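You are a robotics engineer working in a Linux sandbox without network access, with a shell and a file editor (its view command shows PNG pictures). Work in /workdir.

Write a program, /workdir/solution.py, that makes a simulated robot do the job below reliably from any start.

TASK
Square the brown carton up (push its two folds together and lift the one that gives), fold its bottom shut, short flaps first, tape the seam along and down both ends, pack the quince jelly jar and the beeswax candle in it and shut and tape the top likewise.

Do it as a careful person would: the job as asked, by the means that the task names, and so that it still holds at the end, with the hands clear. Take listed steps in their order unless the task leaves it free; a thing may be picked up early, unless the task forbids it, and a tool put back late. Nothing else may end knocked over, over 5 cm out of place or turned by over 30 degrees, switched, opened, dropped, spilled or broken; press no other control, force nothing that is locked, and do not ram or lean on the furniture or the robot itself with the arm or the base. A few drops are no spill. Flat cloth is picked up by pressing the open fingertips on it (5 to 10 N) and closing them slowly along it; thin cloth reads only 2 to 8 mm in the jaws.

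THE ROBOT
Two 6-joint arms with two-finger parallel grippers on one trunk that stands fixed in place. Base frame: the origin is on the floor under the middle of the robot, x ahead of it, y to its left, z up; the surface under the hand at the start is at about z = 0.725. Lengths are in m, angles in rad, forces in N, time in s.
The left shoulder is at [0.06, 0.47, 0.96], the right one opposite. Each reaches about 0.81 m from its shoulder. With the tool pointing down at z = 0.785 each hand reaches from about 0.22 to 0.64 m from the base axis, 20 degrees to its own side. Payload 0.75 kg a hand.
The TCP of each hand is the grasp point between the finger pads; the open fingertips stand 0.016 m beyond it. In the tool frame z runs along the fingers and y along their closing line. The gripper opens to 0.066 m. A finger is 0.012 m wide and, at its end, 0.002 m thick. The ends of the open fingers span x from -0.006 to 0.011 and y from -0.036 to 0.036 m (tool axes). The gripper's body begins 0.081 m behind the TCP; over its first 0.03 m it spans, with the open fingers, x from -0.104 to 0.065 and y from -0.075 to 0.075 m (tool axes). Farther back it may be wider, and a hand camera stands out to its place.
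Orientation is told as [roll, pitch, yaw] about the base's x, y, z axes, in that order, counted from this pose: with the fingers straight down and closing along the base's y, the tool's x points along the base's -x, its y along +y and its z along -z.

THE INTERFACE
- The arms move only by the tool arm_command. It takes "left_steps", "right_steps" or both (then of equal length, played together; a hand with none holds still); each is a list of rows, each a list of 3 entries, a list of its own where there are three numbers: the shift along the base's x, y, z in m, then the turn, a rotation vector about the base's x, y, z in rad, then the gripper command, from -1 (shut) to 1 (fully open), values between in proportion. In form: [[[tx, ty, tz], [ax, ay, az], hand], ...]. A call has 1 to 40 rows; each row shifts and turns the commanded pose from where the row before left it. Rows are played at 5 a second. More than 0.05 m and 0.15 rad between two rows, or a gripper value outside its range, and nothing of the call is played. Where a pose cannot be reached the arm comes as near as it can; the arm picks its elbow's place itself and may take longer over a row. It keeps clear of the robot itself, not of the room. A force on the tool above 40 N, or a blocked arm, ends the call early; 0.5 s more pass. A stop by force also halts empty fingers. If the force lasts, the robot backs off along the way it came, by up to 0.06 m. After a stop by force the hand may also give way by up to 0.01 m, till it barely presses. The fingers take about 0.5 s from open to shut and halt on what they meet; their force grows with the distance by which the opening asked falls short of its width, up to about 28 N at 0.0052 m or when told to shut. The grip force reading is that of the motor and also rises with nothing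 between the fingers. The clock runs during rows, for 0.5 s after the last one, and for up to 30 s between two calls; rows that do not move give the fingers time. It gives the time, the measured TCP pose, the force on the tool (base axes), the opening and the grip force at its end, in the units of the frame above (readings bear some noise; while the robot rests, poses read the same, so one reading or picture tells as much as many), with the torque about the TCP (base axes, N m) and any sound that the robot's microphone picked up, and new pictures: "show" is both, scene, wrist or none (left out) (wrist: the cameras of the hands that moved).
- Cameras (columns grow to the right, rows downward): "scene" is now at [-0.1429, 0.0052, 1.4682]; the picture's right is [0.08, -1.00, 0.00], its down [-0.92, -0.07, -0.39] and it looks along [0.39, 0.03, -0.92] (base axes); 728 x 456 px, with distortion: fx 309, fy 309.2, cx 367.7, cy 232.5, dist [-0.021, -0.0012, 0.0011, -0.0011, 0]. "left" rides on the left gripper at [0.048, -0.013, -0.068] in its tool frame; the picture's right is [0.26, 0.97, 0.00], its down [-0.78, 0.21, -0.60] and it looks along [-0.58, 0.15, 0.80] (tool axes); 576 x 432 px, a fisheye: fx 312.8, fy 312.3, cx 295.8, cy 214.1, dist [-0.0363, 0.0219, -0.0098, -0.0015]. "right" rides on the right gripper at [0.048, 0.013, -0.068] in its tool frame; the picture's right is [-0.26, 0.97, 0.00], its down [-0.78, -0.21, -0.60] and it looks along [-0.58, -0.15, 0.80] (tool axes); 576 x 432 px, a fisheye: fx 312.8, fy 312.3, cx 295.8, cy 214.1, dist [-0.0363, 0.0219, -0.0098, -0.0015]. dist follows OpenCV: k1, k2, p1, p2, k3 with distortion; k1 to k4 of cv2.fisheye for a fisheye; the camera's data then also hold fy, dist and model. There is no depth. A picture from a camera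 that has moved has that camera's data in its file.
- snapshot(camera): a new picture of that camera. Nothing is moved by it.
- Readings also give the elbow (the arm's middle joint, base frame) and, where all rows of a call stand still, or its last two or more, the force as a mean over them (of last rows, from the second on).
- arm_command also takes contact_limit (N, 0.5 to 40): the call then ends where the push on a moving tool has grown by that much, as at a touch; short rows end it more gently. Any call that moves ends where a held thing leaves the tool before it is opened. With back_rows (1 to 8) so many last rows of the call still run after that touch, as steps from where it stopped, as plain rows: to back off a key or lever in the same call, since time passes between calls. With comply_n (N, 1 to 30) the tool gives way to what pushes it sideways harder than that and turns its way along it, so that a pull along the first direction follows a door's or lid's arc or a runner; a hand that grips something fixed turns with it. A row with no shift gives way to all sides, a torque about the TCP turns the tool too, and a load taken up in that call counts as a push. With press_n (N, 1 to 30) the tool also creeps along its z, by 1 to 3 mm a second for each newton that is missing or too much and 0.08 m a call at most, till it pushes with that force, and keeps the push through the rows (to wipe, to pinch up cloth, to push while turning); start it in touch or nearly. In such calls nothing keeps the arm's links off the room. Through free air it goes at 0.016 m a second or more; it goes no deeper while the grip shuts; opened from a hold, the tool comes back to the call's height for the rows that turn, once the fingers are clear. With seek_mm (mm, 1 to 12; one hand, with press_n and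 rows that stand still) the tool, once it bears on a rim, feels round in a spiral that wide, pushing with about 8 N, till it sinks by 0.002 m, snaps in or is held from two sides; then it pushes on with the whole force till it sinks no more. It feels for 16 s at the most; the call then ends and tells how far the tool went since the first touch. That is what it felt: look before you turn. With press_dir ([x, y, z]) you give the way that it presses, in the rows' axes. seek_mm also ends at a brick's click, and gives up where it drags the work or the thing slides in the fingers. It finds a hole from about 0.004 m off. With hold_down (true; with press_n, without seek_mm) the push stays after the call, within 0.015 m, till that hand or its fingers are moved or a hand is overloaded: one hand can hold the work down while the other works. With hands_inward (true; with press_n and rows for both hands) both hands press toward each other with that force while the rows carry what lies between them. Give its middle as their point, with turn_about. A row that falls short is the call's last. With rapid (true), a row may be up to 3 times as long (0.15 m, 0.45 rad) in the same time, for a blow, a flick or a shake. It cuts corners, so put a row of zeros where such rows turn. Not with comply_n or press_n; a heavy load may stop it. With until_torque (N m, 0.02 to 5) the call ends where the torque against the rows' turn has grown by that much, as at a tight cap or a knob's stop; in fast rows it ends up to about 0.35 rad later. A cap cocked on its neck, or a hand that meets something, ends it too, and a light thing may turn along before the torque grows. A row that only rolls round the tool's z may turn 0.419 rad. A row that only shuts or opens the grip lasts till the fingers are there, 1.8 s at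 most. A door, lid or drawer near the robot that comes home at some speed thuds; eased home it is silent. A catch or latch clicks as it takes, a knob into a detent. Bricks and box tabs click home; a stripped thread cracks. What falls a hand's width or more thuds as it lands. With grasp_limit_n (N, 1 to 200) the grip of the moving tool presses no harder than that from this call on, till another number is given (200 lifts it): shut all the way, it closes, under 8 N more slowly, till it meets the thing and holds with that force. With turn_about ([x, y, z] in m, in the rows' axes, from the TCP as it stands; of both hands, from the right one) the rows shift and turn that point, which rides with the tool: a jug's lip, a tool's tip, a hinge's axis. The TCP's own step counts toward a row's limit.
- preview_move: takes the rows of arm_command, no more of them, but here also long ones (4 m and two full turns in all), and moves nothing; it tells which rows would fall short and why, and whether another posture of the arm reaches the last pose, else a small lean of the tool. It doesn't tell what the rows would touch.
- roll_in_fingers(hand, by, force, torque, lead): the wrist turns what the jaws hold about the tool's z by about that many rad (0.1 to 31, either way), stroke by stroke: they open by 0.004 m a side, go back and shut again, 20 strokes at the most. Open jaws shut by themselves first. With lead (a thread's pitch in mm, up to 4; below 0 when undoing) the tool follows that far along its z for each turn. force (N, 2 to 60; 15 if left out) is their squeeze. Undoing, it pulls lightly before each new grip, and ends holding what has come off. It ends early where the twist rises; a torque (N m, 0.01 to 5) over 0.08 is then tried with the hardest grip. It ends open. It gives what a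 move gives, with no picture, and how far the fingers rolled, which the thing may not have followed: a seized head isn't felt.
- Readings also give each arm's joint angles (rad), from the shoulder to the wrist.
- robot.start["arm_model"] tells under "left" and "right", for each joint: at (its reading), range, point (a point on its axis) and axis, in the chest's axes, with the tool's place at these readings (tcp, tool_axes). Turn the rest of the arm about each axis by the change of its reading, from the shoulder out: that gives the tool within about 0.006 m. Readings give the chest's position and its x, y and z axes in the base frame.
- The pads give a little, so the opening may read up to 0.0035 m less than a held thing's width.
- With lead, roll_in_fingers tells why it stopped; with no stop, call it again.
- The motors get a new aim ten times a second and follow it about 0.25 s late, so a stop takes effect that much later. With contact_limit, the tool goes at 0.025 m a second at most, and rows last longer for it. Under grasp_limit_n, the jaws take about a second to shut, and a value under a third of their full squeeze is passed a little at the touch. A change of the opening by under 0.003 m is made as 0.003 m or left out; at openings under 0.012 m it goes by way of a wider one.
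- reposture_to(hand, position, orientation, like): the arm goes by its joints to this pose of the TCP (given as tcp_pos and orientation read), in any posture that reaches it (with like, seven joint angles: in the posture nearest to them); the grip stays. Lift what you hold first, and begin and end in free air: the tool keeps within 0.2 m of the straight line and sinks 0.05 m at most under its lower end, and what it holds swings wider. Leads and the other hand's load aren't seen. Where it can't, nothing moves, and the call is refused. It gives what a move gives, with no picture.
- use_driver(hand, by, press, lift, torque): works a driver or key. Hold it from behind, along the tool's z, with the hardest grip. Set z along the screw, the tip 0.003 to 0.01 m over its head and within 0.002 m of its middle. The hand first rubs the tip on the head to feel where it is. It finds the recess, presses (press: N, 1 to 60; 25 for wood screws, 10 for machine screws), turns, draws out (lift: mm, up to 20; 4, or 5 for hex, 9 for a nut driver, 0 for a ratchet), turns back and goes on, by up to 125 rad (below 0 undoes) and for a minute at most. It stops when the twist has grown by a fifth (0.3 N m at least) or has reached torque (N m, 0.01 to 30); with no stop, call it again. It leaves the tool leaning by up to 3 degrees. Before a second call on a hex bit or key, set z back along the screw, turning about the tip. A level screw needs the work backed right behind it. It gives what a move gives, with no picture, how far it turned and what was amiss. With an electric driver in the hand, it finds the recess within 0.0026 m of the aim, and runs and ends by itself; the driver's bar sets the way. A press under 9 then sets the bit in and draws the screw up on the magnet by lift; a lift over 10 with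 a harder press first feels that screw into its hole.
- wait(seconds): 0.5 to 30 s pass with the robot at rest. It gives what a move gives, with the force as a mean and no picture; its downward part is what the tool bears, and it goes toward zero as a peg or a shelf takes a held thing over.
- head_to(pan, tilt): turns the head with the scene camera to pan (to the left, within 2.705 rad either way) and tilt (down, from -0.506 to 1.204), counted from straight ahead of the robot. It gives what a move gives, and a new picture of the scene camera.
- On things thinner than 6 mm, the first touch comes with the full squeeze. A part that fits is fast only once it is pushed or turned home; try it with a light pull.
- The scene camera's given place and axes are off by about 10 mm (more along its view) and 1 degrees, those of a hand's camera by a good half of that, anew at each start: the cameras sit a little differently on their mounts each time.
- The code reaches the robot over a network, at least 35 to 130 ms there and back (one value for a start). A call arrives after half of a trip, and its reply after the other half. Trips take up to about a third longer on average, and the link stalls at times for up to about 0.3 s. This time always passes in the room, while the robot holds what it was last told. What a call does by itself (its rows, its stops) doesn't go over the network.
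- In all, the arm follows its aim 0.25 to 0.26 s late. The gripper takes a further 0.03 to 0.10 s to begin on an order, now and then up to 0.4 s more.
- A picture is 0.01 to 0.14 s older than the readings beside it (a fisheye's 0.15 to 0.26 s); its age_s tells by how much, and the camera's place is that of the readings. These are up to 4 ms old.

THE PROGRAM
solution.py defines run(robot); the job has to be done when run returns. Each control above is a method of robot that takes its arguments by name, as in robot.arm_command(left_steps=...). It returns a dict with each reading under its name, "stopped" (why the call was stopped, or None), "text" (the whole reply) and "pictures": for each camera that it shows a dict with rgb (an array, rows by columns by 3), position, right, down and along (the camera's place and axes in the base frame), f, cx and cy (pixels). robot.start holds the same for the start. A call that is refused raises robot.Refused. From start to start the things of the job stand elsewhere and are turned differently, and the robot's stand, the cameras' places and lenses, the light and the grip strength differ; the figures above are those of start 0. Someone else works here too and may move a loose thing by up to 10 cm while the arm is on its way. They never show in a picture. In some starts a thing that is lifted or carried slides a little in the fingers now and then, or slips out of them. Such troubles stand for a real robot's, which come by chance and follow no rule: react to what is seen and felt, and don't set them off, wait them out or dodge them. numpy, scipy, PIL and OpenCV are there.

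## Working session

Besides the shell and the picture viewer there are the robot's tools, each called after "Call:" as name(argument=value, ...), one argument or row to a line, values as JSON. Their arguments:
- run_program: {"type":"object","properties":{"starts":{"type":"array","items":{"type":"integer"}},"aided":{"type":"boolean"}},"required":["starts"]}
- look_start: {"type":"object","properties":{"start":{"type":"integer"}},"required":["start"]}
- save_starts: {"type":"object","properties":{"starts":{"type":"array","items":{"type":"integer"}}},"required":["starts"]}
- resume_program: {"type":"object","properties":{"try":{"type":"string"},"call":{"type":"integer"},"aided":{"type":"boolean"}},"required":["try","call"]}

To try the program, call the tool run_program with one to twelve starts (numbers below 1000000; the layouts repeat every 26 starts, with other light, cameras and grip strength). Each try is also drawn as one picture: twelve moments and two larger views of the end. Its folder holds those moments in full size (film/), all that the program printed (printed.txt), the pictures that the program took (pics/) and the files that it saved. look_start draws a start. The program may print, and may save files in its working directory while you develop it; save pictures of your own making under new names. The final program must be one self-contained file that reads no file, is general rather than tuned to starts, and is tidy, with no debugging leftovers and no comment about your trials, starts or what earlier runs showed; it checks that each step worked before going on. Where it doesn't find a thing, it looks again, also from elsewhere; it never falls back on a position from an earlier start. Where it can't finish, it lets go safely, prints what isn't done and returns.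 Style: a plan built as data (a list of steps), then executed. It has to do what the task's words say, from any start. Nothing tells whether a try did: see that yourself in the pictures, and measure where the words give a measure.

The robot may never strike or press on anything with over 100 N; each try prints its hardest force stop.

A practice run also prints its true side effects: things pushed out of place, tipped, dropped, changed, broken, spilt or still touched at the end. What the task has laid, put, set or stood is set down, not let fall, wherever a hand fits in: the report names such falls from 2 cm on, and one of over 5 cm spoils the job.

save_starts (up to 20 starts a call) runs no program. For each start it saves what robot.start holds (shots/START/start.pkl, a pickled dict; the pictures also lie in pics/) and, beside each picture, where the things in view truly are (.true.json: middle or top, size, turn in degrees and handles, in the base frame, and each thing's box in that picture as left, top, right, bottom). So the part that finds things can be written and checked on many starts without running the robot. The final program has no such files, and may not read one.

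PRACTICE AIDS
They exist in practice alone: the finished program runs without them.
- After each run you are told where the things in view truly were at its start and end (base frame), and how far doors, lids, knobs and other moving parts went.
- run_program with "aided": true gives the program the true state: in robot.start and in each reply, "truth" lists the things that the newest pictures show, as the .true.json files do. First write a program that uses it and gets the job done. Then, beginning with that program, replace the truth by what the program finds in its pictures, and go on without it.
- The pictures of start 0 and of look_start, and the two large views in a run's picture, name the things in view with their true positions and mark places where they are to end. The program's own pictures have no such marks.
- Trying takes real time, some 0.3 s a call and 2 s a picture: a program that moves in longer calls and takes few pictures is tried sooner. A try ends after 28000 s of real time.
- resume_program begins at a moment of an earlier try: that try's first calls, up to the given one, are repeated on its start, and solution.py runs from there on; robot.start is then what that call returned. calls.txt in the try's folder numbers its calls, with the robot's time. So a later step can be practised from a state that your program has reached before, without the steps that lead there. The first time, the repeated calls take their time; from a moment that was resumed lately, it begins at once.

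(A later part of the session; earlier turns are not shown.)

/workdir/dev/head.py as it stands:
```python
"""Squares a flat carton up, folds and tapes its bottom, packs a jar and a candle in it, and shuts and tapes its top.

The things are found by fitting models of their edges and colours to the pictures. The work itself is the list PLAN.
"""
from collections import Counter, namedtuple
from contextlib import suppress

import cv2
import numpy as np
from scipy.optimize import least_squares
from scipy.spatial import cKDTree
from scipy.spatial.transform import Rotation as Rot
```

View /workdir/v/a.png

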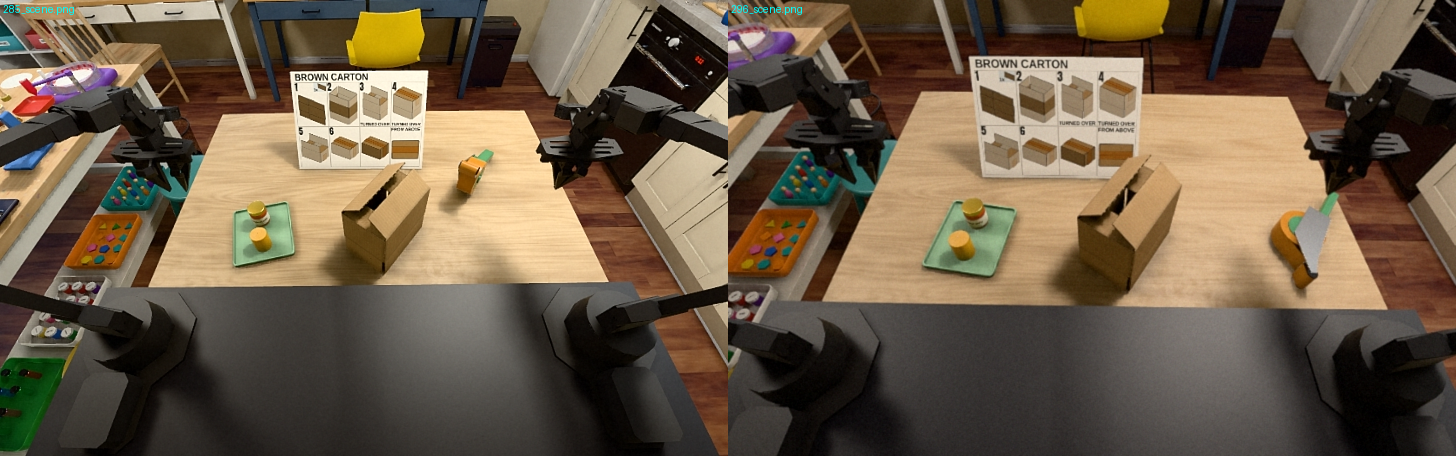

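```bash
cd /workdir/dev; ls; wc -l head.py kin.py arms.py model.py eye[1-4].py job[1-6].py; cat mk.sh
```

```text
arms.py
calls.py
cam.py
camdelta.pkl
camfit.pkl
camobs.pkl
data.py
dbg.py
dbg2.py
ed.py
exp_cal.py
eye1.py
eye2.py
eye3.py
eye4.py
fric.py
full.py
geo.py
head.py
job1.py
job2.py
job3.py
job4.py
job5.py
job6.py
kin.py
kin_old.py
lg.py
logwrap.py
mk.sh
mock.py
mocked.py
model.py
mont.py
old
ord.py
p.sh
r1.py
res.py
rips.py
sm.sh
sq.py
stiff.py
sweep.py
t10.py
t11.py
t12.py
t13.py
t14.py
t15.py
t16.py
t20.py
t21.py
t22.py
t23.py
t24.py
t25.py
t26.py
t27.py
t28.py
t30.py
t31.py
t32.py
t33.py
t34.py
t35.py
t36.py
t37.sh
t38.py
t39.py
t40.py
t41.py
t42.py
t43.py
t44.py
t45.py
t50.py
t51.py
t52.py
t53.py
t54.py
t55.py
t_job3.py
tc.py
truth.py
tt.py
vh.py
   13 head.py
   79 kin.py
  224 arms.py
   76 model.py
   86 eye1.py
  164 eye2.py
  132 eye3.py
   91 eye4.py
   89 job1.py
  234 job2.py
   82 job3.py
  245 job4.py
  137 job5.py
   54 job6.py
 1706 total
#!/bin/bash
# [OPT='{"stop":3}'] ./mk.sh [ord.py] [mock] [final]
cd /workdir/dev; pre=""; eye=eye4.py; out=../solution.py
for a in "$@"; do case $a in mock) eye=truth.py; out=/workdir/dev/mocked.py;; final) final=1;; *) pre="$pre $a";; esac; done
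if [ -n "$final" ]; then cat head.py kin.py arms.py model.py eye1.py eye2.py eye3.py eye4.py job[1-6].py | grep -v '#D$' > $out; exit; fi
(cat head.py $pre; echo "OPT = ${OPT:-dict()}"; cat kin.py arms.py dbg.py model.py eye1.py eye2.py eye3.py $eye dbg2.py job[1-6].py logwrap.py) > $out
```

```bash
cd /workdir/dev; cat job1.py job6.py
```

```text
REST = {h: Way([.35, -SIDE[h] * .42, .98], DOWNWARD) for h in HANDS}


def squaring_room(flat, low, tall):
    """The room round the flat carton, and the room for the hands at its folds."""
    rim = [(a, b) for a in np.linspace(-.168, .168, 17) for b in (-.117, .117)]
    rim += [(a, b) for a in (-.168, .168) for b in np.linspace(-.1, .1, 11)]
    hands = [(a, b) for a in (-.2, -.23, -.26, -.295) for b in (-.03, 0, .03)] + [(a, b) for a in (.2, .235) for b in (-.02, .02)]
    axes = np.array([flat.u, flat.t])[:, :2]
    return low.query(flat.c[:2] + np.array(rim) @ axes)[0].min(), tall.query(flat.c[:2] + np.array(hands) @ axes)[0].min()


def strongest_push(flat):
    """The force with which both soft shoulders can push the folds together."""
    return MOST_LAG * STIFFNESS[0] / max(abs(np.cross(flat.fold(h) - SHOULDER[h], flat.u)[2]) for h in HANDS)


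def squaring_place(flat, force, low, tall):
    """Where the flat carton has room to be squared with that force and, if it can be, then taken by its near flaps."""
    low, tall = cKDTree(low), cKDTree(tall)
    ranked = []
    for x, y, yaw in grid(np.arange(.35, .455, .01), np.arange(-.08, .045, .01), rad(np.arange(-110, -69, 5))):
        place = flat.but(x=x, y=y, yaw=yaw)
        rim, hands = squaring_room(place, low, tall)
        cramped = 10 * max(0, .012 - rim) + 10 * max(0, .025 - hands)
        nearest = x - .045 * np.cos(yaw) - .1 * abs(np.cos(yaw))
        cost = cramped + .06 * max(0, force - strongest_push(place)) + .5 * max(0, .44 - nearest) + .05 * flat.off(place)
        ranked.append((cost, len(ranked), place))
    at_start = squaring_room(flat, low, tall)[0]

    def with_the_way(entry):
        rim = min(squaring_room(flat.toward(entry[2], k), low, tall)[0] for k in (.2, .4, .6, .8))
        return entry[0] + 5 * max(0, min(.01, at_start) - rim)
    return min(sorted(ranked)[:60], key=with_the_way)[2]


TAPING = {'inverted': dict(x=.395, y=-.06, yaw=rad(-36)), 'upright': dict(x=.425, y=-.055, yaw=rad(-36))}


def carried(held, carton, place, lift):
    """The poses of hands that hold the standing carton, once it is at another place."""
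    A = Rz(place.yaw - carton.yaw)
    return {h: Way(place.c + A @ (way.p - carton.c) + lift * Z, A @ way.R) for h, way in held.items()}


GUN_WEIGHT, SWIVEL, NEAR_LEAN, SQUEEZE = 4.4, 38, 54, 8
# The roller's push, at first and where the tape does not stick. A harder one on a wall would twist the gun in the hand.
SEAM_FORCES, WALL_FORCES = (7, 9, 11, 13), (4.6, 5.3, 6)


def gun_in_hand(swivel):
    """The gun's roller and axes in the tool's frame, when it has swivelled so many degrees between the pads."""
    axes = (Ry(-rad(swivel)) @ Rz(np.pi) @ DOWNWARD).T
    return -axes @ GUN_GRIP, axes


def gun_raised(gun, angle, turn=0., lift=0.):
    """The gun's roller and axes, once it is tipped up over its nose from where it lies."""
    axes = Rz(gun.yaw + rad(turn)) @ Ry(rad(angle))
    return gun.point(GUN_NOSE) - axes @ GUN_NOSE + lift * (Z - .7 * X), axes


def gun_rolling(way, lean):
    """The gun's axes as it rolls along a level way, its handle leaning ahead."""
    down, across = -np.cos(rad(lean)) * Z - np.sin(rad(lean)) * way, np.cross(Z, way)
    return np.column_stack([down, np.cross(across, down), across])


def gun_bearing(gun):
    handle = gun.point(GUN_GRIP) - SHOULDER['right']
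    return np.arctan2(handle[1], handle[0])


def unwound(gun):
    """The gun with its yaw counted from the middle of the wrist's range."""
    return Spot(gun.p, gun_bearing(gun) + wrapped(gun.yaw - gun_bearing(gun)))


def within_wrist(gun, about, spare=12):
    """The gun turned about a point of its own, till the wrist can reach the way that it lies."""
    return gun.turned(min(gun.yaw, gun_bearing(gun) - rad(spare)), about)


def holding(roller, axes, in_hand, force=(0, 0, 0), grip=None):
    R = axes @ in_hand[1].T
    arm = R @ in_hand[0]
    return Way(roller - arm, R, force, grip, np.cross(arm, force))


# back: how many steps before it the work is taken up again, if the step fails.
Step = namedtuple('Step', 'what action arguments back', defaults=((), 0))
ATTEMPTS = 5


def shutting(end):
    return [Step(f'fold the short {end} flaps', Job.fold_short),
            Step('keep the carton in reach', Job.align),
            Step(f'fold the long {end} flaps', Job.fold_long, back=1),
            Step('keep the carton in reach', Job.align),
            Step(f'hold the {end} shut', Job.hold_shut, back=1),
            Step('take the tape gun', Job.take_gun, back=2),
            Step(f'tape the far end of the {end}', Job.tape_far_end, back=3),
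            Step(f'tape the seam of the {end}', Job.tape_seam, back=4),
            Step(f'tape the near end of the {end}', Job.tape_near_end, back=5),
            Step('put the tape gun back', Job.return_gun),
            Step(f'check the tape of the {end}', Job.check_tape, back=7)]


PLAN = [Step('find the carton', Job.begin),
        *(Step(f'gauge the {h} hand', Job.gauge, (h,)) for h in HANDS),
        Step('square the carton up', Job.square),
        Step('stand it bottom up', Job.stand, ('inverted',), back=1),
        *shutting('bottom'),
        Step('set the carton straight', Job.straighten),
        Step('lay it on its side', Job.lay_down, back=1),
        Step('stand it on its bottom', Job.stand, ('upright',)),
        Step(f'pack the {JAR}', Job.pack, (JAR, 1)),
        Step(f'pack the {CANDLE}', Job.pack, (CANDLE, -1)),
        *shutting('top')]


def run(robot):
    job, setbacks, index = Job(robot), Counter(), 0
    index = restore(job, setbacks)  #D
    while index < len(PLAN) and max(setbacks.values(), default=0) < ATTEMPTS:
        step = PLAN[index]
        if mark(job, index, setbacks): return  #D
        try:
            step.action(job, *step.arguments)
            index += 1
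        except (Trouble, robot.Refused) as trouble:
            print(f'Setback ({step.what}): {trouble}')
            if setback(job, trouble, setbacks): return  #D
            setbacks[index] += 1
            index -= step.back * (setbacks[index] < ATTEMPTS)
            with suppress(Trouble, robot.Refused):
                job.recover()
    mark(job, index, setbacks)  #D
    for doubt in job.doubts:
        print(f'Not sure: {doubt}')
    print('Not done: ' + '; '.join(step.what for step in PLAN[index:]) if PLAN[index:] else 'Done.')
```

```bash
cd /workdir/dev; cat head.py kin.py arms.py model.py
```

```text
"""Squares a flat carton up, folds and tapes its bottom, packs a jar and a candle in it, and shuts and tapes its top.

The things are found by fitting models of their edges and colours to the pictures. The work itself is the list PLAN.
"""
from collections import Counter, namedtuple
from contextlib import suppress

import cv2
import numpy as np
from scipy.optimize import least_squares
from scipy.spatial import cKDTree
from scipy.spatial.transform import Rotation as Rot

X, Y, Z = np.eye(3)
DOWNWARD = np.diag([-1., 1., -1.])
rad = np.radians


def rot(v):
    return Rot.from_rotvec(v).as_matrix()


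def rvec(R):
    return Rot.from_matrix(R).as_rotvec()


def Ry(angle):
    c, s = np.cos(angle), np.sin(angle)
    return np.array([[c, 0, s], [0, 1, 0], [-s, 0, c]])


def Rz(angle):
    c, s = np.cos(angle), np.sin(angle)
    return np.array([[c, -s, 0], [s, c, 0], [0, 0, 1]])


def unit(v):
    return np.asarray(v, float) / np.linalg.norm(v)


def clipped(v, limit):
    return v * min(1., limit / max(np.linalg.norm(v), 1e-9))


def frame(z, y):
    z = unit(z)
    y = unit(y - z * (y @ z))
    return np.column_stack([np.cross(y, z), y, z])


HANDS, SIDE = ('left', 'right'), {'left': -1, 'right': 1}
SHOULDER = {h: np.array([.06, -SIDE[h] * .47, .96]) for h in HANDS}
UPPER_ARM, FOREARM, HAND = np.array([.06, 0, .3]), .3, .2
RANGE = np.array([[-3.054, 3.054], [-1.815, 1.2217], [.035, 3.1067], [-3.054, 3.054], [-1.8326, 2.199], [-3.054, 3.054]])
STIFFNESS = np.array([70., 250, 250, 80, 120, 15])
DRAG, FRICTION = np.array([[.001, .012, .008, .003, .004, .005], [.5, .7, .9, .15, .7, .04]])
ASKEW = np.array([-.33, -.04, 0, 1, 0, 0])  # how the joints are off their readings, for each radian that the forearm is
MOST_LAG = .105  # of the first joint behind its aim; with more, the arm counts as blocked


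def links(hand, q):
    """The tool's place and axes, and the Jacobian."""
    side, shoulder = SIDE[hand], SHOULDER[hand]
    A = Rz(side * q[0])
    B = A @ Ry(q[1])
    C = B @ Ry(q[2])
    D = C @ Rz(side * q[3])
    R = D @ Ry(q[4]) @ Rz(side * q[5])
    elbow = shoulder + B @ UPPER_ARM
    wrist = elbow + FOREARM * C[:, 2]
    p = wrist + HAND * R[:, 2]
    axes = np.array([side * Z, A[:, 1], A[:, 1], side * C[:, 2], D[:, 1], side * R[:, 2]])
    return p, R, np.c_[np.cross(axes, p - np.array([shoulder, shoulder, elbow, elbow, wrist, wrist])), axes].T


def strayed(hand, q, askew):
    """The tool's shift and turn, when the joints are that much askew."""
    (p, R, _), (true_p, true_R, _) = links(hand, q), links(hand, q + askew * ASKEW)
    return np.r_[true_p - p, rvec(true_R @ R.T)]


def postures(hand, p, R):
    """The joint angles that reach a pose with the elbow up, for either bend of the wrist."""
    side, wrist, upper = SIDE[hand], p - HAND * R[:, 2] - SHOULDER[hand], np.linalg.norm(UPPER_ARM)
    cosine = (wrist @ wrist - upper ** 2 - FOREARM ** 2) / (2 * upper * FOREARM)
    if abs(cosine) > 1:
        return []
    bearing, bend, crook = np.arctan2(wrist[1], wrist[0]), np.arccos(cosine), np.arctan2(UPPER_ARM[0], UPPER_ARM[2])
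    lean = np.arctan2(np.hypot(*wrist[:2]), wrist[2]) - np.arctan2(FOREARM * np.sin(bend), upper + FOREARM * cosine)
    M = (Rz(bearing) @ Ry(lean + bend)).T @ R
    return [np.array([side * bearing, lean - crook, bend + crook, side * np.arctan2(s * M[1, 2], s * M[0, 2]),
                      s * np.arccos(np.clip(M[2, 2], -1, 1)), side * np.arctan2(s * M[2, 1], -s * M[2, 0])]) for s in (1, -1)]


class Trouble(Exception):
    """A step did not work."""


def demand(condition, otherwise):
    if not condition:
        raise Trouble(otherwise)


class Way:
    """A pose of a hand, with the wrench that it is to exert there and its grip command."""

    def __init__(self, p, R, force=(0, 0, 0), grip=None, torque=(0, 0, 0)):
        self.p, self.R, self.grip = np.array(p, float), R, grip
        self.wrench = np.r_[force, torque].astype(float)

    def moved(self, shift=0., force=(0, 0, 0), grip=None):
        return Way(self.p + shift, self.R, force, grip)

    def plus(self, twist):
        return Way(self.p + twist[:3], rot(twist[3:]) @ self.R)

    def toward(self, other, k):
        mix = self.wrench + k * (other.wrench - self.wrench)
        R = rot(k * rvec(other.R @ self.R.T)) @ self.R
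        return Way(self.p + k * (other.p - self.p), R, mix[:3], other.grip, mix[3:])

    @property
    def tip(self):
        return self.p + .016 * self.R[:, 2]


def tip_at(point, R, force=(0, 0, 0), grip=None):
    return Way(point - .016 * R[:, 2], R, force, grip)


def eased(hand, way, reach=.58):
    """The same place, with the tool leaning toward its shoulder as far as the reach demands."""
    R = way.R
    for _ in range(90):
        wrist = way.tip - .216 * R[:, 2] - SHOULDER[hand]
        if np.linalg.norm(wrist) <= reach:
            break
        R = rot(.015 * unit(np.cross(R[:, 2], wrist))) @ R
    return Way(way.tip - .016 * R[:, 2], R, way.wrench[:3], way.grip, way.wrench[3:])


def allowed_postures(hand, way):
    allowed = [q for q in postures(hand, way.p, way.R) if np.all((RANGE[:, 0] < q) & (q < RANGE[:, 1]))]
    demand(allowed, f'the {hand} hand cannot reach {np.round(way.p, 3)}')
    return allowed


def next_posture(hand, way, before):
    q = min(allowed_postures(hand, way), key=lambda q: np.abs(q - before).sum())
    demand(np.abs(q - before).max() < .8, f'the {hand} wrist would have to flip')
    return q


class Arms:
    """Moves the hands along poses, leading the soft joints by their friction and their load."""

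    def __init__(self, robot):
        self.robot, self.last, self.sounds = robot, robot.start, []
        self.order, self.goal, self.q, self.lead, self.trim = {}, {}, {}, {}, {}
        self.grip, self.load, self.askew = dict.fromkeys(HANDS, 1.), dict.fromkeys(HANDS), dict.fromkeys(HANDS, 0.)
        for h in HANDS:
            self.resync(h)

    def note(self, reply):
        if 'left_tcp_pos' in reply:
            self.last = reply
        self.sounds += str(reply.get('heard') or '').replace(',', ' ').split()
        return reply

    def joints(self, h):
        return np.delete(self.last[h + '_joint angles'], 2)

    def read(self, h):
        return Way(self.last[h + '_tcp_pos'], Rot.from_euler('xyz', self.last[h + '_orientation']).as_matrix() @ DOWNWARD)

    def at(self, h):
        return self.read(h).plus(strayed(h, self.joints(h), self.askew[h]))

    def opening(self, h):
        return self.last[h + '_opening']

    def holds(self, h):
        return self.grip[h] < 0 and self.opening(h) > .0015

    def push(self, h, point, way):
        """The force that a point of the hand's load exerts along a way, told by the joints with the least friction."""
        at, (weight, centre) = self.at(h), self.load[h]
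        joints = links(h, self.joints(h))[2].T / FRICTION[:, None]
        lever = joints @ np.r_[way, np.cross(point - at.p, way)]
        felt = np.r_[self.last[h + '_ft_force'], self.last[h + '_ft_torque']] + weight * np.r_[Z, np.cross(at.R @ centre, Z)]
        return -lever @ joints @ felt / (lever @ lever)

    def resync(self, h):
        """Starts afresh from where the hand stands."""
        self.order[h], self.goal[h] = self.read(h), self.at(h)
        self.q[h], self.lead[h], self.trim[h] = self.joints(h) + self.askew[h] * ASKEW, np.zeros(6), np.zeros(6)

    def absorb_trim(self, h):
        """Keeps a share of the last trim for good: it tells of an offset of the commanded pose."""
        self.order[h], self.trim[h] = self.order[h].plus(-.6 * self.trim[h]), np.zeros(6)

    def row(self, h, way):
        q = next_posture(h, way, self.q[h])
        self.lead[h] = np.clip(self.lead[h] + 8 * (q - self.q[h]), -DRAG, DRAG)
        wrench = way.wrench.copy()
        if self.load[h] is not None:
            weight, centre = self.load[h]
            wrench += weight * np.r_[Z, np.cross(way.R @ centre, Z)]
        J = links(h, q)[2]
        give = J.T @ wrench / STIFFNESS
        give *= min(1., MOST_LAG / max(abs(give[0]), 1e-9))
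        aim = way.plus(strayed(h, q, -self.askew[h])).plus(self.trim[h] + links(h, q - self.askew[h] * ASKEW)[2] @ (self.lead[h] + give))
        shift, turn = clipped(aim.p - self.order[h].p, .0495), clipped(rvec(aim.R @ self.order[h].R.T), .149)
        self.order[h] = self.order[h].plus(np.r_[shift, turn])
        self.goal[h], self.q[h] = way, q
        if way.grip is not None:
            self.grip[h] = float(way.grip)
        return [shift.tolist(), turn.tolist(), self.grip[h]]

    def move(self, ways, step=.03, turn=.11, keep_trim=False, **options):
        """ways: for each hand a Way or a list of them. Tells whether a contact_limit ended it."""
        ways = {h: [self.goal[h]] + (w if isinstance(w, list) else [w]) for h, w in ways.items()}
        fine = {h: [] for h in ways}
        for legs in zip(*[zip(w, w[1:]) for w in ways.values()]):
            n = max(max(np.linalg.norm(b.p - a.p) / step, np.linalg.norm(rvec(b.R @ a.R.T)) / turn,
                        np.linalg.norm(b.wrench[:3] - a.wrench[:3]) / (400 * step)) for a, b in legs)
            n = max(1, int(np.ceil(n - 1e-6)))
            for h, (a, b) in zip(ways, legs):
                fine[h] += [eased(h, a.toward(b, k / n), .59) for k in range(1, n + 1)]
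        for h in ways:
            q = self.q[h]
            for way in fine[h]:
                q = next_posture(h, way, q)
            if not keep_trim:
                self.absorb_trim(h)
        count = len(fine[h])
        for i in range(0, count, 40):
            rows = {h + '_steps': [self.row(h, way) for way in fine[h][i:i + 40]] for h in ways}
            reply = self.note(self.robot.arm_command(**rows, **options))
            why = reply['stopped'] or ('out of reach' if 'out of reach' in reply['text'] else None)
            if why:
                for h in ways:
                    self.resync(h)
                demand('contact_limit' in options and 'left the tool' not in why, why)
                return True
        return False

    def settle(self, hands, within=.002, tries=3):
        """Trims the command till the hands, in free air, stand at their goals."""
        for _ in range(tries):
            off = [h for h in hands if np.linalg.norm(self.at(h).p - self.goal[h].p) > within]
            if not off:
                return
            for h in off:
                at, goal, J = self.at(h), self.goal[h], links(h, self.q[h])[2]
                miss = np.r_[clipped(goal.p - at.p, .015), clipped(rvec(goal.R @ at.R.T), .06)]
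                turn = np.linalg.solve(J.T @ J + 1e-4 * np.eye(6), J.T @ miss)
                back = (turn * self.lead[h] < 0) & (np.abs(turn) > .002)
                self.lead[h] = np.where(back, .3 * self.lead[h], self.lead[h])
                self.trim[h] = self.trim[h] + .9 * miss
            self.move({h: self.goal[h] for h in off}, keep_trim=True)

    def place(self, ways, within=.002, **options):
        self.move(ways, **options)
        self.settle(ways, within)

    def travel(self, ways, **options):
        """Goes by the joints, so that the wrists turn the way that they can."""
        ways = {h: eased(h, way, .59) for h, way in ways.items()}
        ends = {h: allowed_postures(h, way)[0] for h, way in ways.items()}
        n = 1 + int(max(np.abs(q - self.q[h]).max() for h, q in ends.items()) / .25)
        legs = {h: [Way(*links(h, self.q[h] + (q - self.q[h]) * k / n)[:2], grip=ways[h].grip) for k in range(1, n)] + [ways[h]]
                for h, q in ends.items()}
        self.move(legs, **options)

    def shift(self, h, shift, **options):
        return self.move({h: self.goal[h].moved(shift)}, **options)

    def touch(self, hands, level):
        """Lowers the hands till they meet something, which is expected with the fingertips at that level.
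        A stop far above it may be the joints' friction, and is tried again harder. Tells the level met."""
        for limit in (4, 7, 10):
            drop = self.goal[hands[0]].tip[2] - level + .022
            demand(self.move({h: self.goal[h].moved(-drop * Z) for h in hands}, step=.004, contact_limit=limit), 'nothing was felt beneath the hand')
            met = self.at(hands[0]).tip[2]
            if met < level + .011:
                break
        demand(met < level + .03, 'something is in the way of the hand')
        return met

    def gauge(self, h, ways, level):
        """Touches one level with the hand leaning two ways, and corrects askew till the touches agree."""
        def feel(way):
            self.move({h: [way.moved(.02 * Z), way]})
            met = self.touch([h], level)
            rise = (self.at(h).plus(strayed(h, self.q[h], .01)).tip[2] - met) / .01
            print('felt %.1f' % ((met - level) * 1e3))  #D
            self.move({h: way.moved(.02 * Z)})
            return np.array([met, rise])
        for _ in range(4):
            step, slope = feel(ways[0]) - feel(ways[1])
            self.askew[h] = np.clip(self.askew[h] - step / slope, -.16, .16)
            print('askew', h, np.degrees(self.askew[h]).round(1))  #D
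            if abs(step) < .003:
                return
        raise Trouble(f'the touches of the {h} hand do not agree')

    def set_grip(self, grips, rows=4, **options):
        self.grip.update(grips)
        steps = {h + '_steps': [[[0, 0, 0], [0, 0, 0], float(g)]] * rows for h, g in grips.items()}
        if self.note(self.robot.arm_command(**steps, **options))['stopped']:
            for h in grips:
                self.resync(h)

    def wait(self, seconds):
        self.note(self.robot.wait(seconds=seconds))


TABLE, TRAY = .725, .73
LONG, WIDE, WALL, FLAP, CARD = .2, .129, .101, .066, .0035
ROLLER, CELL = .012, LONG / 12
OPEN, SHORT_FOLDED, CREASED, SHUT = rad([[0, 0, 0, 0], [106, 106, 0, 0], [103, 103, 53, 53], [103, 103, 90, 90]])
HEIGHT = {'inverted': FLAP + WALL / 2, 'upright': .002 + WALL / 2}
JAR, CANDLE = 'quince jelly jar', 'beeswax candle'
ITEM_HEIGHT = {JAR: .066, CANDLE: .061}
# The gun's frame: the origin in its roller, x away from its handle, z up when it lies.
GUN_GRIP, GUN_NOSE, GUN_MASS = np.array([[-.2, .034, -.007], [.01, .034, -.029], [-.125, .045, 0]])


def heading(yaw):
    return np.array([np.cos(yaw), np.sin(yaw), 0.])


def wrapped(angle):
    return (angle + np.pi) % (2 * np.pi) - np.pi


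class Carton:
    """The carton lying, inverted or upright: its middle c, the way u of its long walls, d of its short walls
    and t of the end that is worked on. flaps: how far that end's left, right, near and far flaps are folded.
    taped: that end is or, if it lies, its far end."""

    def __init__(self, stance, x, y, yaw, angle=np.pi / 2, flaps=OPEN, taped=False):
        self.stance, self.x, self.y, self.yaw, self.angle = stance, x, y, yaw, angle
        self.flaps, self.taped = flaps, taped
        self.u = heading(yaw)
        if stance == 'lying':
            self.d, self.t = np.cos(angle) * self.u + np.sin(angle) * Z, np.cross(self.u, Z)
            self.c = np.array([x, y, TABLE + CARD / 2 + WIDE / 2 * np.sin(angle)])
        else:
            self.d, self.t = heading(yaw + angle), Z
            self.c = np.array([x, y, TABLE + HEIGHT[stance]])
        self.top, self.row = self.c + WALL / 2 * self.t, np.r_[x, y, yaw, angle, self.flaps[1:]]

    def but(self, **changes):
        names = 'stance', 'x', 'y', 'yaw', 'angle', 'flaps', 'taped'
        return Carton(**{**{name: getattr(self, name) for name in names}, **changes})

    def toward(self, other, k):
        return self.but(**{n: getattr(self, n) + k * (getattr(other, n) - getattr(self, n)) for n in ('x', 'y', 'yaw', 'angle')})

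    def off(self, other):
        return np.linalg.norm(self.c - other.c) + .1 * abs(self.yaw - other.yaw)

    def fold(self, hand):
        return self.c + SIDE[hand] * (LONG / 2 * self.u + WIDE / 2 * self.d)

    def on_seam(self, ahead, up=0.):
        """Where the roller's middle is when it rolls on the seam, so far toward the near end."""
        return self.top - ahead * self.u + (CARD / 2 + ROLLER + up) * Z

    def on_end(self, side, down):
        return self.top + side * (LONG / 2 + CARD + ROLLER) * self.u - down * Z


class Spot:
    """Where a thing is: the foot of the jar or the candle, or the middle and the yaw of the lying gun."""

    def __init__(self, p, yaw=0.):
        self.p, self.yaw = p, yaw

    def off(self, other):
        return max(np.linalg.norm(self.p - other.p), .08 * abs(wrapped(self.yaw - other.yaw)))

    def toward(self, other, k):
        return Spot(self.p + k * (other.p - self.p), self.yaw + k * (other.yaw - self.yaw))

    def point(self, of_gun):
        return self.p + Rz(self.yaw) @ (of_gun - GUN_MASS)

    def turned(self, yaw, about):
        return Spot(self.point(about) - Rz(yaw) @ (about - GUN_MASS), yaw)
```

```bash
cd /workdir/dev; cat job2.py job3.py
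```

```text
def leaning(lean, toward, closing):
    """A tool that points down, and by lean toward a level direction."""
    return frame(np.sin(lean) * toward - np.cos(lean) * Z, closing)


def in_turn(stages):
    """From a list of poses for both hands to a list of poses for each."""
    return {h: [stage[h] for stage in stages] for h in stages[0]}


def strips(sounds):
    """How many pieces of tape have been heard to stick before the strip parted, between its partings and since."""
    return [part.count('rip') for part in ' '.join(sounds).split('snap')]


def rolled(hand, point, R):
    """Of the two rolls of a tool, the one that keeps its wrist from the limits."""
    def strain(R):
        way = eased(hand, tip_at(point, R))
        return abs(postures(hand, way.p, way.R)[0][5] - .5)
    return min((R, R @ Rz(np.pi)), key=strain)


class Job:
    def __init__(self, robot):
        self.arms = Arms(robot)
        self.eyes = Eyes(self.arms)
        self.carton, self.perhaps = Carton('lying', .42, 0., -np.pi / 2, rad(2)), []
        self.gun_home, self.gun_astray, self.in_hand = None, False, None
        self.way_back, self.suspected, self.doubts = [], set(), []

    def verify(self, condition, otherwise):
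        """What seems to have failed is done once more; the second time it is only noted."""
        if not condition:
            matter = self.carton.stance, otherwise
            again = matter in self.suspected
            self.suspected.add(matter)
            demand(again, otherwise)
            self.doubts.append(otherwise)

    def rest(self, hands=HANDS):
        arms = self.arms
        hands = [h for h in hands if np.linalg.norm(arms.goal[h].p - REST[h].p) > .01]
        if hands:
            arms.move({h: eased(h, arms.goal[h].moved(max(0, .97 - arms.goal[h].p[2]) * Z)) for h in hands})
            arms.travel({h: REST[h] for h in hands})

    def look(self, **changes):
        """Takes the hands away and finds the carton: as it is expected, or as it has perhaps turned out."""
        self.carton = self.carton.but(**changes)
        self.arms.world(carton=self.carton)  #D
        self.rest()
        self.carton, self.perhaps = self.eyes.carton([self.carton] + self.perhaps), []
        self.arms.world(carton=self.carton)  #D
        return self.carton

    def approach(self, seen, poses, stayed, find):
        """Brings the hands to poses(seen), and anew if the thing has been moved meanwhile. Tells where it is."""
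        confirmed = False
        for _ in range(4):
            self.arms.travel(poses(seen))
            if confirmed or stayed(seen):
                return seen
            before, seen = seen, find()
            confirmed = seen.off(before) < .006
        raise Trouble('a thing does not stay in one place')

    def hover(self, poses):
        return self.approach(self.carton, poses, self.eyes.carton_stayed, self.look)

    def begin(self):
        self.rest()
        self.eyes.calibrate()
        self.look()

    def gauge(self, h):
        """Feels on the flat carton how far a hand is turned from its reading."""
        def over(flat, lean, up):
            spot = flat.c + [np.clip(.39 - flat.x, -.07, .07), .02 - SIDE[h] * .05, up]
            across = unit(np.cross(Z, spot - SHOULDER[h]))
            return eased(h, tip_at(spot, leaning(rad(lean), across, across), grip=-1))
        flat = self.hover(lambda flat: {h: over(flat, 0, .12)})
        self.arms.gauge(h, [over(flat, lean, .024) for lean in (28, -28)], TABLE + 2 * CARD)
        self.look()

    def drag_flat(self, place):
        arms = self.arms

        def on(flat, h, z, force=(0, 0, 0)):
            return tip_at(np.r_[(flat.c + SIDE[h] * .1 * flat.u)[:2], z], frame(-Z, -flat.u), force, -1)
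        flat = self.hover(lambda flat: {h: on(flat, h, TABLE + .1) for h in HANDS})
        arms.place({h: on(flat, h, TABLE + .03) for h in HANDS}, .003)
        level = {h: arms.touch([h], TABLE + 2 * CARD) for h in HANDS}
        pull = {h: 2.5 * unit(on(place, h, 0).p - on(flat, h, 0).p + 1e-6) for h in HANDS}
        arms.move({h: [on(flat, h, level[h], -6 * Z)] + [on(flat.toward(place, k), h, level[h], pull[h] - 6 * Z) for k in np.linspace(.05, 1, 6)]
                   + [on(place, h, level[h], -4 * Z), on(place, h, level[h] + .01), on(place, h, TABLE + .1)] for h in HANDS}, step=.012, turn=.06)
        self.look(x=place.x, y=place.y, yaw=place.yaw)

    def push_folds(self, lifts):
        """Pushes the two folds together and lifts the right one. lifts: the fingertips' heights over the table;
        it opens best where they meet the folds between the two layers."""
        arms = self.arms

        def poke(flat, h, point, force=(0, 0, 0), roll=0.):
            """The left hand pushes with its shut fingers, the right one with the outer of its open ones."""
            if h == 'left':
                R = leaning(rad(33 + 10 * roll), flat.u, -flat.u) @ Rz(roll * np.pi / 2)
                return tip_at(point + roll * (.006 * Z - .006 * flat.u), R, force, -1)
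            R = leaning(rad(18), -flat.u, -flat.u)
            return tip_at(point + .033 * R[:, 1], R, force, 1)

        def beside(flat, h, out, z):
            return np.r_[(flat.fold(h) + SIDE[h] * out * flat.u)[:2], z]

        def tips():
            return {h: arms.at(h).tip - (h == 'right') * .033 * arms.at(h).R[:, 1] for h in HANDS}

        def span():
            return np.linalg.norm(tips()['right'] - tips()['left'])
        if self.carton.angle < rad(12):
            self.carton = self.carton.but(angle=rad(2))
        flat = self.hover(lambda flat: {h: poke(flat, h, beside(flat, h, .012, TABLE + .11)) for h in HANDS})
        u, begun = flat.u, flat.angle
        arms.place({h: poke(flat, h, beside(flat, h, .016, TABLE + .024)) for h in HANDS}, .003, step=.02)
        over = {h: poke(flat, h, 0 * Z).tip[2] for h in HANDS}
        level = {h: arms.touch([h], TABLE + over[h]) - over[h] + lifts[h] for h in HANDS}
        level['right'] += max(0, WIDE * np.sin(begun) - .016)
        print(level)  #D
        arms.place({h: poke(flat, h, beside(flat, h, .014, level[h])) for h in HANDS}, .001, step=.005)
        arms.show('ready')  #D
        down = {'left': .7 * Z, 'right': 0 * Z}
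        arms.move({h: [poke(flat, h, beside(flat, h, out, level[h]), -SIDE[h] * force * u - down[h]) for out, force in ((.012, 0), (0, 1), (0, 6))]
                   for h in HANDS}, step=.004)
        arms.show('pressed')  #D
        start, first_span = tips(), span()
        print('span', first_span)  #D

        def raised(angle, force, roll=0.):
            angle = max(rad(angle), begun)
            lift = WIDE * ((np.cos(angle) - np.cos(begun)) * u + (np.sin(angle) - np.sin(begun)) * Z)
            along = unit(LONG * u + WIDE * (np.cos(angle) * u + np.sin(angle) * Z))
            return {'left': poke(flat, 'left', np.r_[start['left'][:2], level['left']], force * (along @ u) * u - (1 - roll) * down['left'], roll),
                    'right': poke(flat, 'right', np.r_[start['right'][:2], level['right']] + lift, -force * along)}

        def gives():
            if MOCK: return True  #D
            if begun > rad(20):
                return True
            for angle, share in ((7, 1), (14, .95), (25, .83), (35, .6)):
                if abs(span() - LONG - WIDE) > .022:
                    return False
                arms.move(raised(angle, share * min(21, strongest_push(flat))), step=.008)
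                arms.show(str(angle)); print(first_span - span())  #D
            return first_span - span() > .007
        gave = gives()
        if gave:
            arms.move(in_turn([raised(48, 7), raised(60, 6), raised(62, 6, .5), raised(64, 6, 1)]), step=.008)
            arms.show('rolled')  #D
            arms.move(in_turn([raised(a, 6, 1) for a in (76, 88, 100)]), step=.008)
            arms.move(in_turn([raised(a, 5, 1) for a in (108, 115)]), step=.008)
            arms.show('up'); arms.snap()  #D
            arms.wait(6)
            arms.move(in_turn([raised(100, 3, 1), raised(85, 2, 1), raised(70, 0, 1)]), step=.008)
        else:
            arms.move({h: arms.at(h).moved(SIDE[h] * .005 * u) for h in HANDS}, step=.008)
        arms.move({h: [arms.goal[h].moved(SIDE[h] * .015 * u), arms.goal[h].moved(SIDE[h] * .02 * u + .1 * Z)] for h in HANDS}, step=.015)
        self.look(angle=rad(70) if gave else begun)

    def square(self):
        for force, left, right in ((18.5, .0015, .007), (21.5, .001, .006), (21.5, .0015, .0085), (21.5, .003, .007), (21.5, .001, .005)):
            if self.carton.angle > rad(52):
                return
            for _ in range(3 * int(self.carton.angle < rad(20))):
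                place = squaring_place(self.carton, force, *self.eyes.clutter())
                if self.carton.off(place) < .014:
                    break
                self.drag_flat(place)
            self.push_folds({'left': left, 'right': right})
            print('>> try', left, right, np.degrees(self.carton.angle).round())  #D
        demand(self.carton.angle > rad(52), 'the carton would not open')

    def nudge(self, place):
        """Pushes the lying carton by the near edge of its upper flap."""
        arms = self.arms

        def behind(tube, h, gap, up=0.):
            edge = tube.c + WIDE / 2 * tube.d + (WALL / 2 + FLAP + .01 + gap) * tube.t + SIDE[h] * .085 * tube.u
            return tip_at(edge + (up - .015) * Z, frame(-Z, -tube.u), grip=-1)
        tube = self.hover(lambda tube: {h: behind(tube, h, .015, .06) for h in HANDS})
        arms.place({h: behind(tube, h, .015) for h in HANDS}, .004)
        arms.move({h: [behind(tube.toward(place, k), h, 0) for k in np.linspace(0, 1, 5)] + [behind(place, h, .015), behind(place, h, .015, .06)]
                   for h in HANDS}, step=.01, turn=.06)
        self.look(x=place.x, y=place.y, yaw=place.yaw)

    def stand(self, stance):
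        """Takes the lying carton by its near short flaps and stands it on its far end."""
        arms, goal = self.arms, Carton(stance, .33, 0., -np.pi / 2)
        if self.carton.stance == stance:
            return
        for _ in range(3):
            tube = self.carton
            if tube.x - .1 * abs(np.cos(tube.yaw)) > .425:
                break
            self.nudge(tube.but(x=max(.445, tube.x + .02), yaw=-np.pi / 2))

        def pinch(tube, h, lean=50, deep=.032, up=-.024, c=None, turn=0.):
            R, A = leaning(rad(lean), -tube.t, -tube.u), rot(-turn * tube.u)
            tip = SIDE[h] * (LONG + CARD) / 2 * tube.u + (WALL / 2 + FLAP - deep) * tube.t + up * tube.d
            return tip_at((tube.c if c is None else c) + A @ tip, A @ R)
        tube = self.hover(lambda tube: {h: pinch(tube, h, 25, -.025, .015).moved(.09 * Z, grip=1) for h in HANDS})
        arms.place({h: pinch(tube, h, 25, -.025, .015) for h in HANDS}, .004)
        arms.place({h: [pinch(tube, h, *stage) for stage in ((28, -.012, .003), (32, 0, -.008), (39, .012, -.018), (45, .022, -.023), ())]
                    for h in HANDS}, .003, step=.01, turn=.06)
        arms.set_grip({h: -1 for h in HANDS}, 6, grasp_limit_n=200)
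        arms.show('pinch')  #D
        demand(all(.001 < arms.opening(h) < .008 for h in HANDS), 'the flaps were missed')
        square, high = tube.but(angle=np.pi / 2), TABLE + .15

        def lifted(k, z):
            middle = np.r_[(tube.c + k * (goal.c - tube.c))[:2], z]
            return {h: pinch(square.toward(square.but(yaw=goal.yaw), k), h, c=middle, turn=k * np.pi / 2) for h in HANDS}
        self.perhaps = [goal]
        arms.move(in_turn([lifted(0, square.c[2] + .03)] + [lifted(k, min(high, square.c[2] + .04 + .2 * k)) for k in np.linspace(.1, 1, 10)]),
                  step=.012, turn=.06)
        arms.place(lifted(1, min(high, goal.c[2] + .035)), .003, step=.012)
        arms.show('turned')  #D
        arms.touch(HANDS, lifted(1, goal.c[2])['left'].tip[2])
        arms.show('down')  #D
        arms.set_grip({h: .3 for h in HANDS})
        arms.move({h: eased(h, arms.goal[h].moved(.06 * Z - .02 * arms.goal[h].R[:, 2])) for h in HANDS}, step=.015)
        self.carton, self.perhaps = goal, [tube]
        demand(self.look().stance == stance, 'the carton did not stand')

    def fold_short(self):
        """Creases the two short flaps against their walls and, holding them so, turns the carton for taping."""
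        arms = self.arms

        def arc(box, h, angle, force=0., radius=.045):
            out, angle = SIDE[h] * box.u, rad(angle)
            R = rolled(h, box.top + LONG / 2 * out + .04 * Z, leaning(rad(8), -out, box.u))
            inward = -np.cos(angle) * out - np.sin(angle) * Z
            on_flap = box.top - .004 * Z + (LONG / 2 - radius * np.sin(angle)) * out + radius * np.cos(angle) * Z
            return tip_at(on_flap - .004 * inward - .012 * R[:, 0] + .034 * np.sign(R[:, 1] @ out) * R[:, 1], R, force * inward, 1)
        box = self.hover(lambda box: {h: arc(box, h, -20, radius=.1) for h in HANDS})
        arms.place({h: arc(box, h, -25) for h in HANDS}, .003)
        arms.move({h: [arc(box, h, a, 4 * (a > 0)) for a in np.linspace(-10, 125, 10)] + [arc(box, h, 125)] for h in HANDS}, step=.008)
        arms.show('in')  #D
        for grip in (0, -.5, -1):
            arms.set_grip({h: grip for h in HANDS}, 5, grasp_limit_n=15)
        arms.show('creased')  #D
        demand(all(.0045 < arms.opening(h) < .02 for h in HANDS), 'a short flap was not folded')
        place, held = box.but(**TAPING[box.stance]), {h: arms.at(h) for h in HANDS}
        self.carton = box.toward(place, .5).but(flaps=SHORT_FOLDED)
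        arms.move(in_turn([carried(held, box, box.toward(place, k), .01) for k in np.linspace(0, 1, 7)] + [carried(held, box, place, -.002)]), step=.012, turn=.06)
        arms.show('carried')  #D
        arms.set_grip({h: .4 for h in HANDS}, 3, grasp_limit_n=200)
        arms.move({h: [arms.goal[h].moved(.02 * Z, grip=.7), eased(h, arms.goal[h].moved(.11 * Z))] for h in HANDS}, step=.015)
        self.look(**TAPING[box.stance])

    def fold_long(self):
        """Creases one long flap after the other, the second hand backing the carton."""
        arms = self.arms

        def arc(box, h, angle, force=0., radius=.047, push=0.):
            out, angle = -SIDE[h] * box.d, rad(angle)
            R = rolled(h, box.top + WIDE / 2 * out + .04 * Z, leaning(rad(41 - 5 * SIDE[h]), -out, box.d))
            inward = -np.cos(angle) * out - np.sin(angle) * Z
            on_flap = box.top + (WIDE / 2 - radius * np.sin(angle)) * out + radius * np.cos(angle) * Z
            return eased(h, tip_at(on_flap - .004 * inward, R, force * unit(inward - .6 * np.sin(angle) * Z) - push * out, -1))

        def crease(h, backing):
            """Follows the flap round, pushing the harder the less it gives."""
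            def reached():
                tip = arms.at(h).tip - box.top
                return np.degrees(np.arctan2(WIDE / 2 + .004 + SIDE[h] * tip @ box.d, tip[2]))
            arms.move({h: arc(box, h, np.degrees(box.flaps[2 + (h == 'left')]), 1), **backing(1)}, step=.006)
            angle, force = reached(), 5.
            for _ in range(16):
                arms.move({h: arc(box, h, max(angle, 0) + 14, force), **backing(force * np.cos(rad(angle)))}, step=.006)
                tip = arms.at(h).tip - box.top; print('crease', h, round(reached()), round(np.hypot(WIDE / 2 + SIDE[h] * tip @ box.d, tip[2]), 3), force)  #D
                force = np.clip(force + min(2.5, (11 - reached() + angle) / 4), 6, 15)
                angle = max(angle, reached())
                if angle > 60:
                    return arms.move(in_turn([{h: arc(box, h, a, f), **backing(0)} for a, f in ((80, 7), (90, 8), (90, 13))]), step=.006)
            raise Trouble('a long flap would not fold')
        box = self.hover(lambda box: {h: arc(box, h, -25, radius=.1) for h in HANDS})
        beside = arc(box, 'left', 0, radius=.015).moved(.018 * box.d)
        arms.place({'right': arc(box, 'right', -20), 'left': beside}, .003)
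        crease('right', lambda force: {'left': arc(box, 'left', 0, force, .015)})
        arms.show('one')  #D
        arms.place({'left': [beside, arc(box, 'left', -20)]}, .003, step=.01)
        crease('left', lambda force: {'right': arc(box, 'right', 90, 13, push=.7 * force)})
        arms.show('two')  #D
        arms.wait(3)
        arms.move({h: [eased(h, arms.at(h).moved(up * Z - SIDE[h] * out * box.d)) for out, up in ((0, 0), (.012, .035), (.02, .065), (.06, .085))]
                   for h in HANDS}, step=.015)
        self.perhaps = [box.but(flaps=CREASED * folded) for folded in ([1, 1, 1, 0], [1, 1, 0, 1])]
        demand(self.look(flaps=CREASED).flaps[2:].min() > rad(41), 'a long flap has sprung back too far')

    def hold_shut(self):
        """The left hand presses both long flaps down, astride the seam near its end."""
        arms = self.arms

        def astride(box, z, force=0., grip=1):
            return {'left': eased('left', tip_at(box.top - .06 * box.u + z * Z, leaning(rad(25), box.u, -box.d), -force * Z, grip))}
        before, box = self.carton, self.hover(lambda box: astride(box, .1))
        demand(box.off(before) < .02, 'the carton has been moved')
        arms.place(astride(box, .05))
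        arms.move(in_turn([astride(box, *stage) for stage in ((.024, 0, 1), (.022, 8, .9), (.016, 15, .7), (.008, 18, .5), (0, 18, .3))]), step=.006)
        arms.move(astride(box, arms.at('left').tip[2] - box.top[2], 20, .1), step=.006)
        arms.show('hold', 'left')  #D
        demand(arms.at('left').tip[2] < box.top[2] + .017, 'the long flaps would not go down')
        self.carton = box.but(flaps=SHUT)
        self.verify(self.eyes.carton_stayed(self.carton, .016), 'the carton seems to give way under the hand')
```

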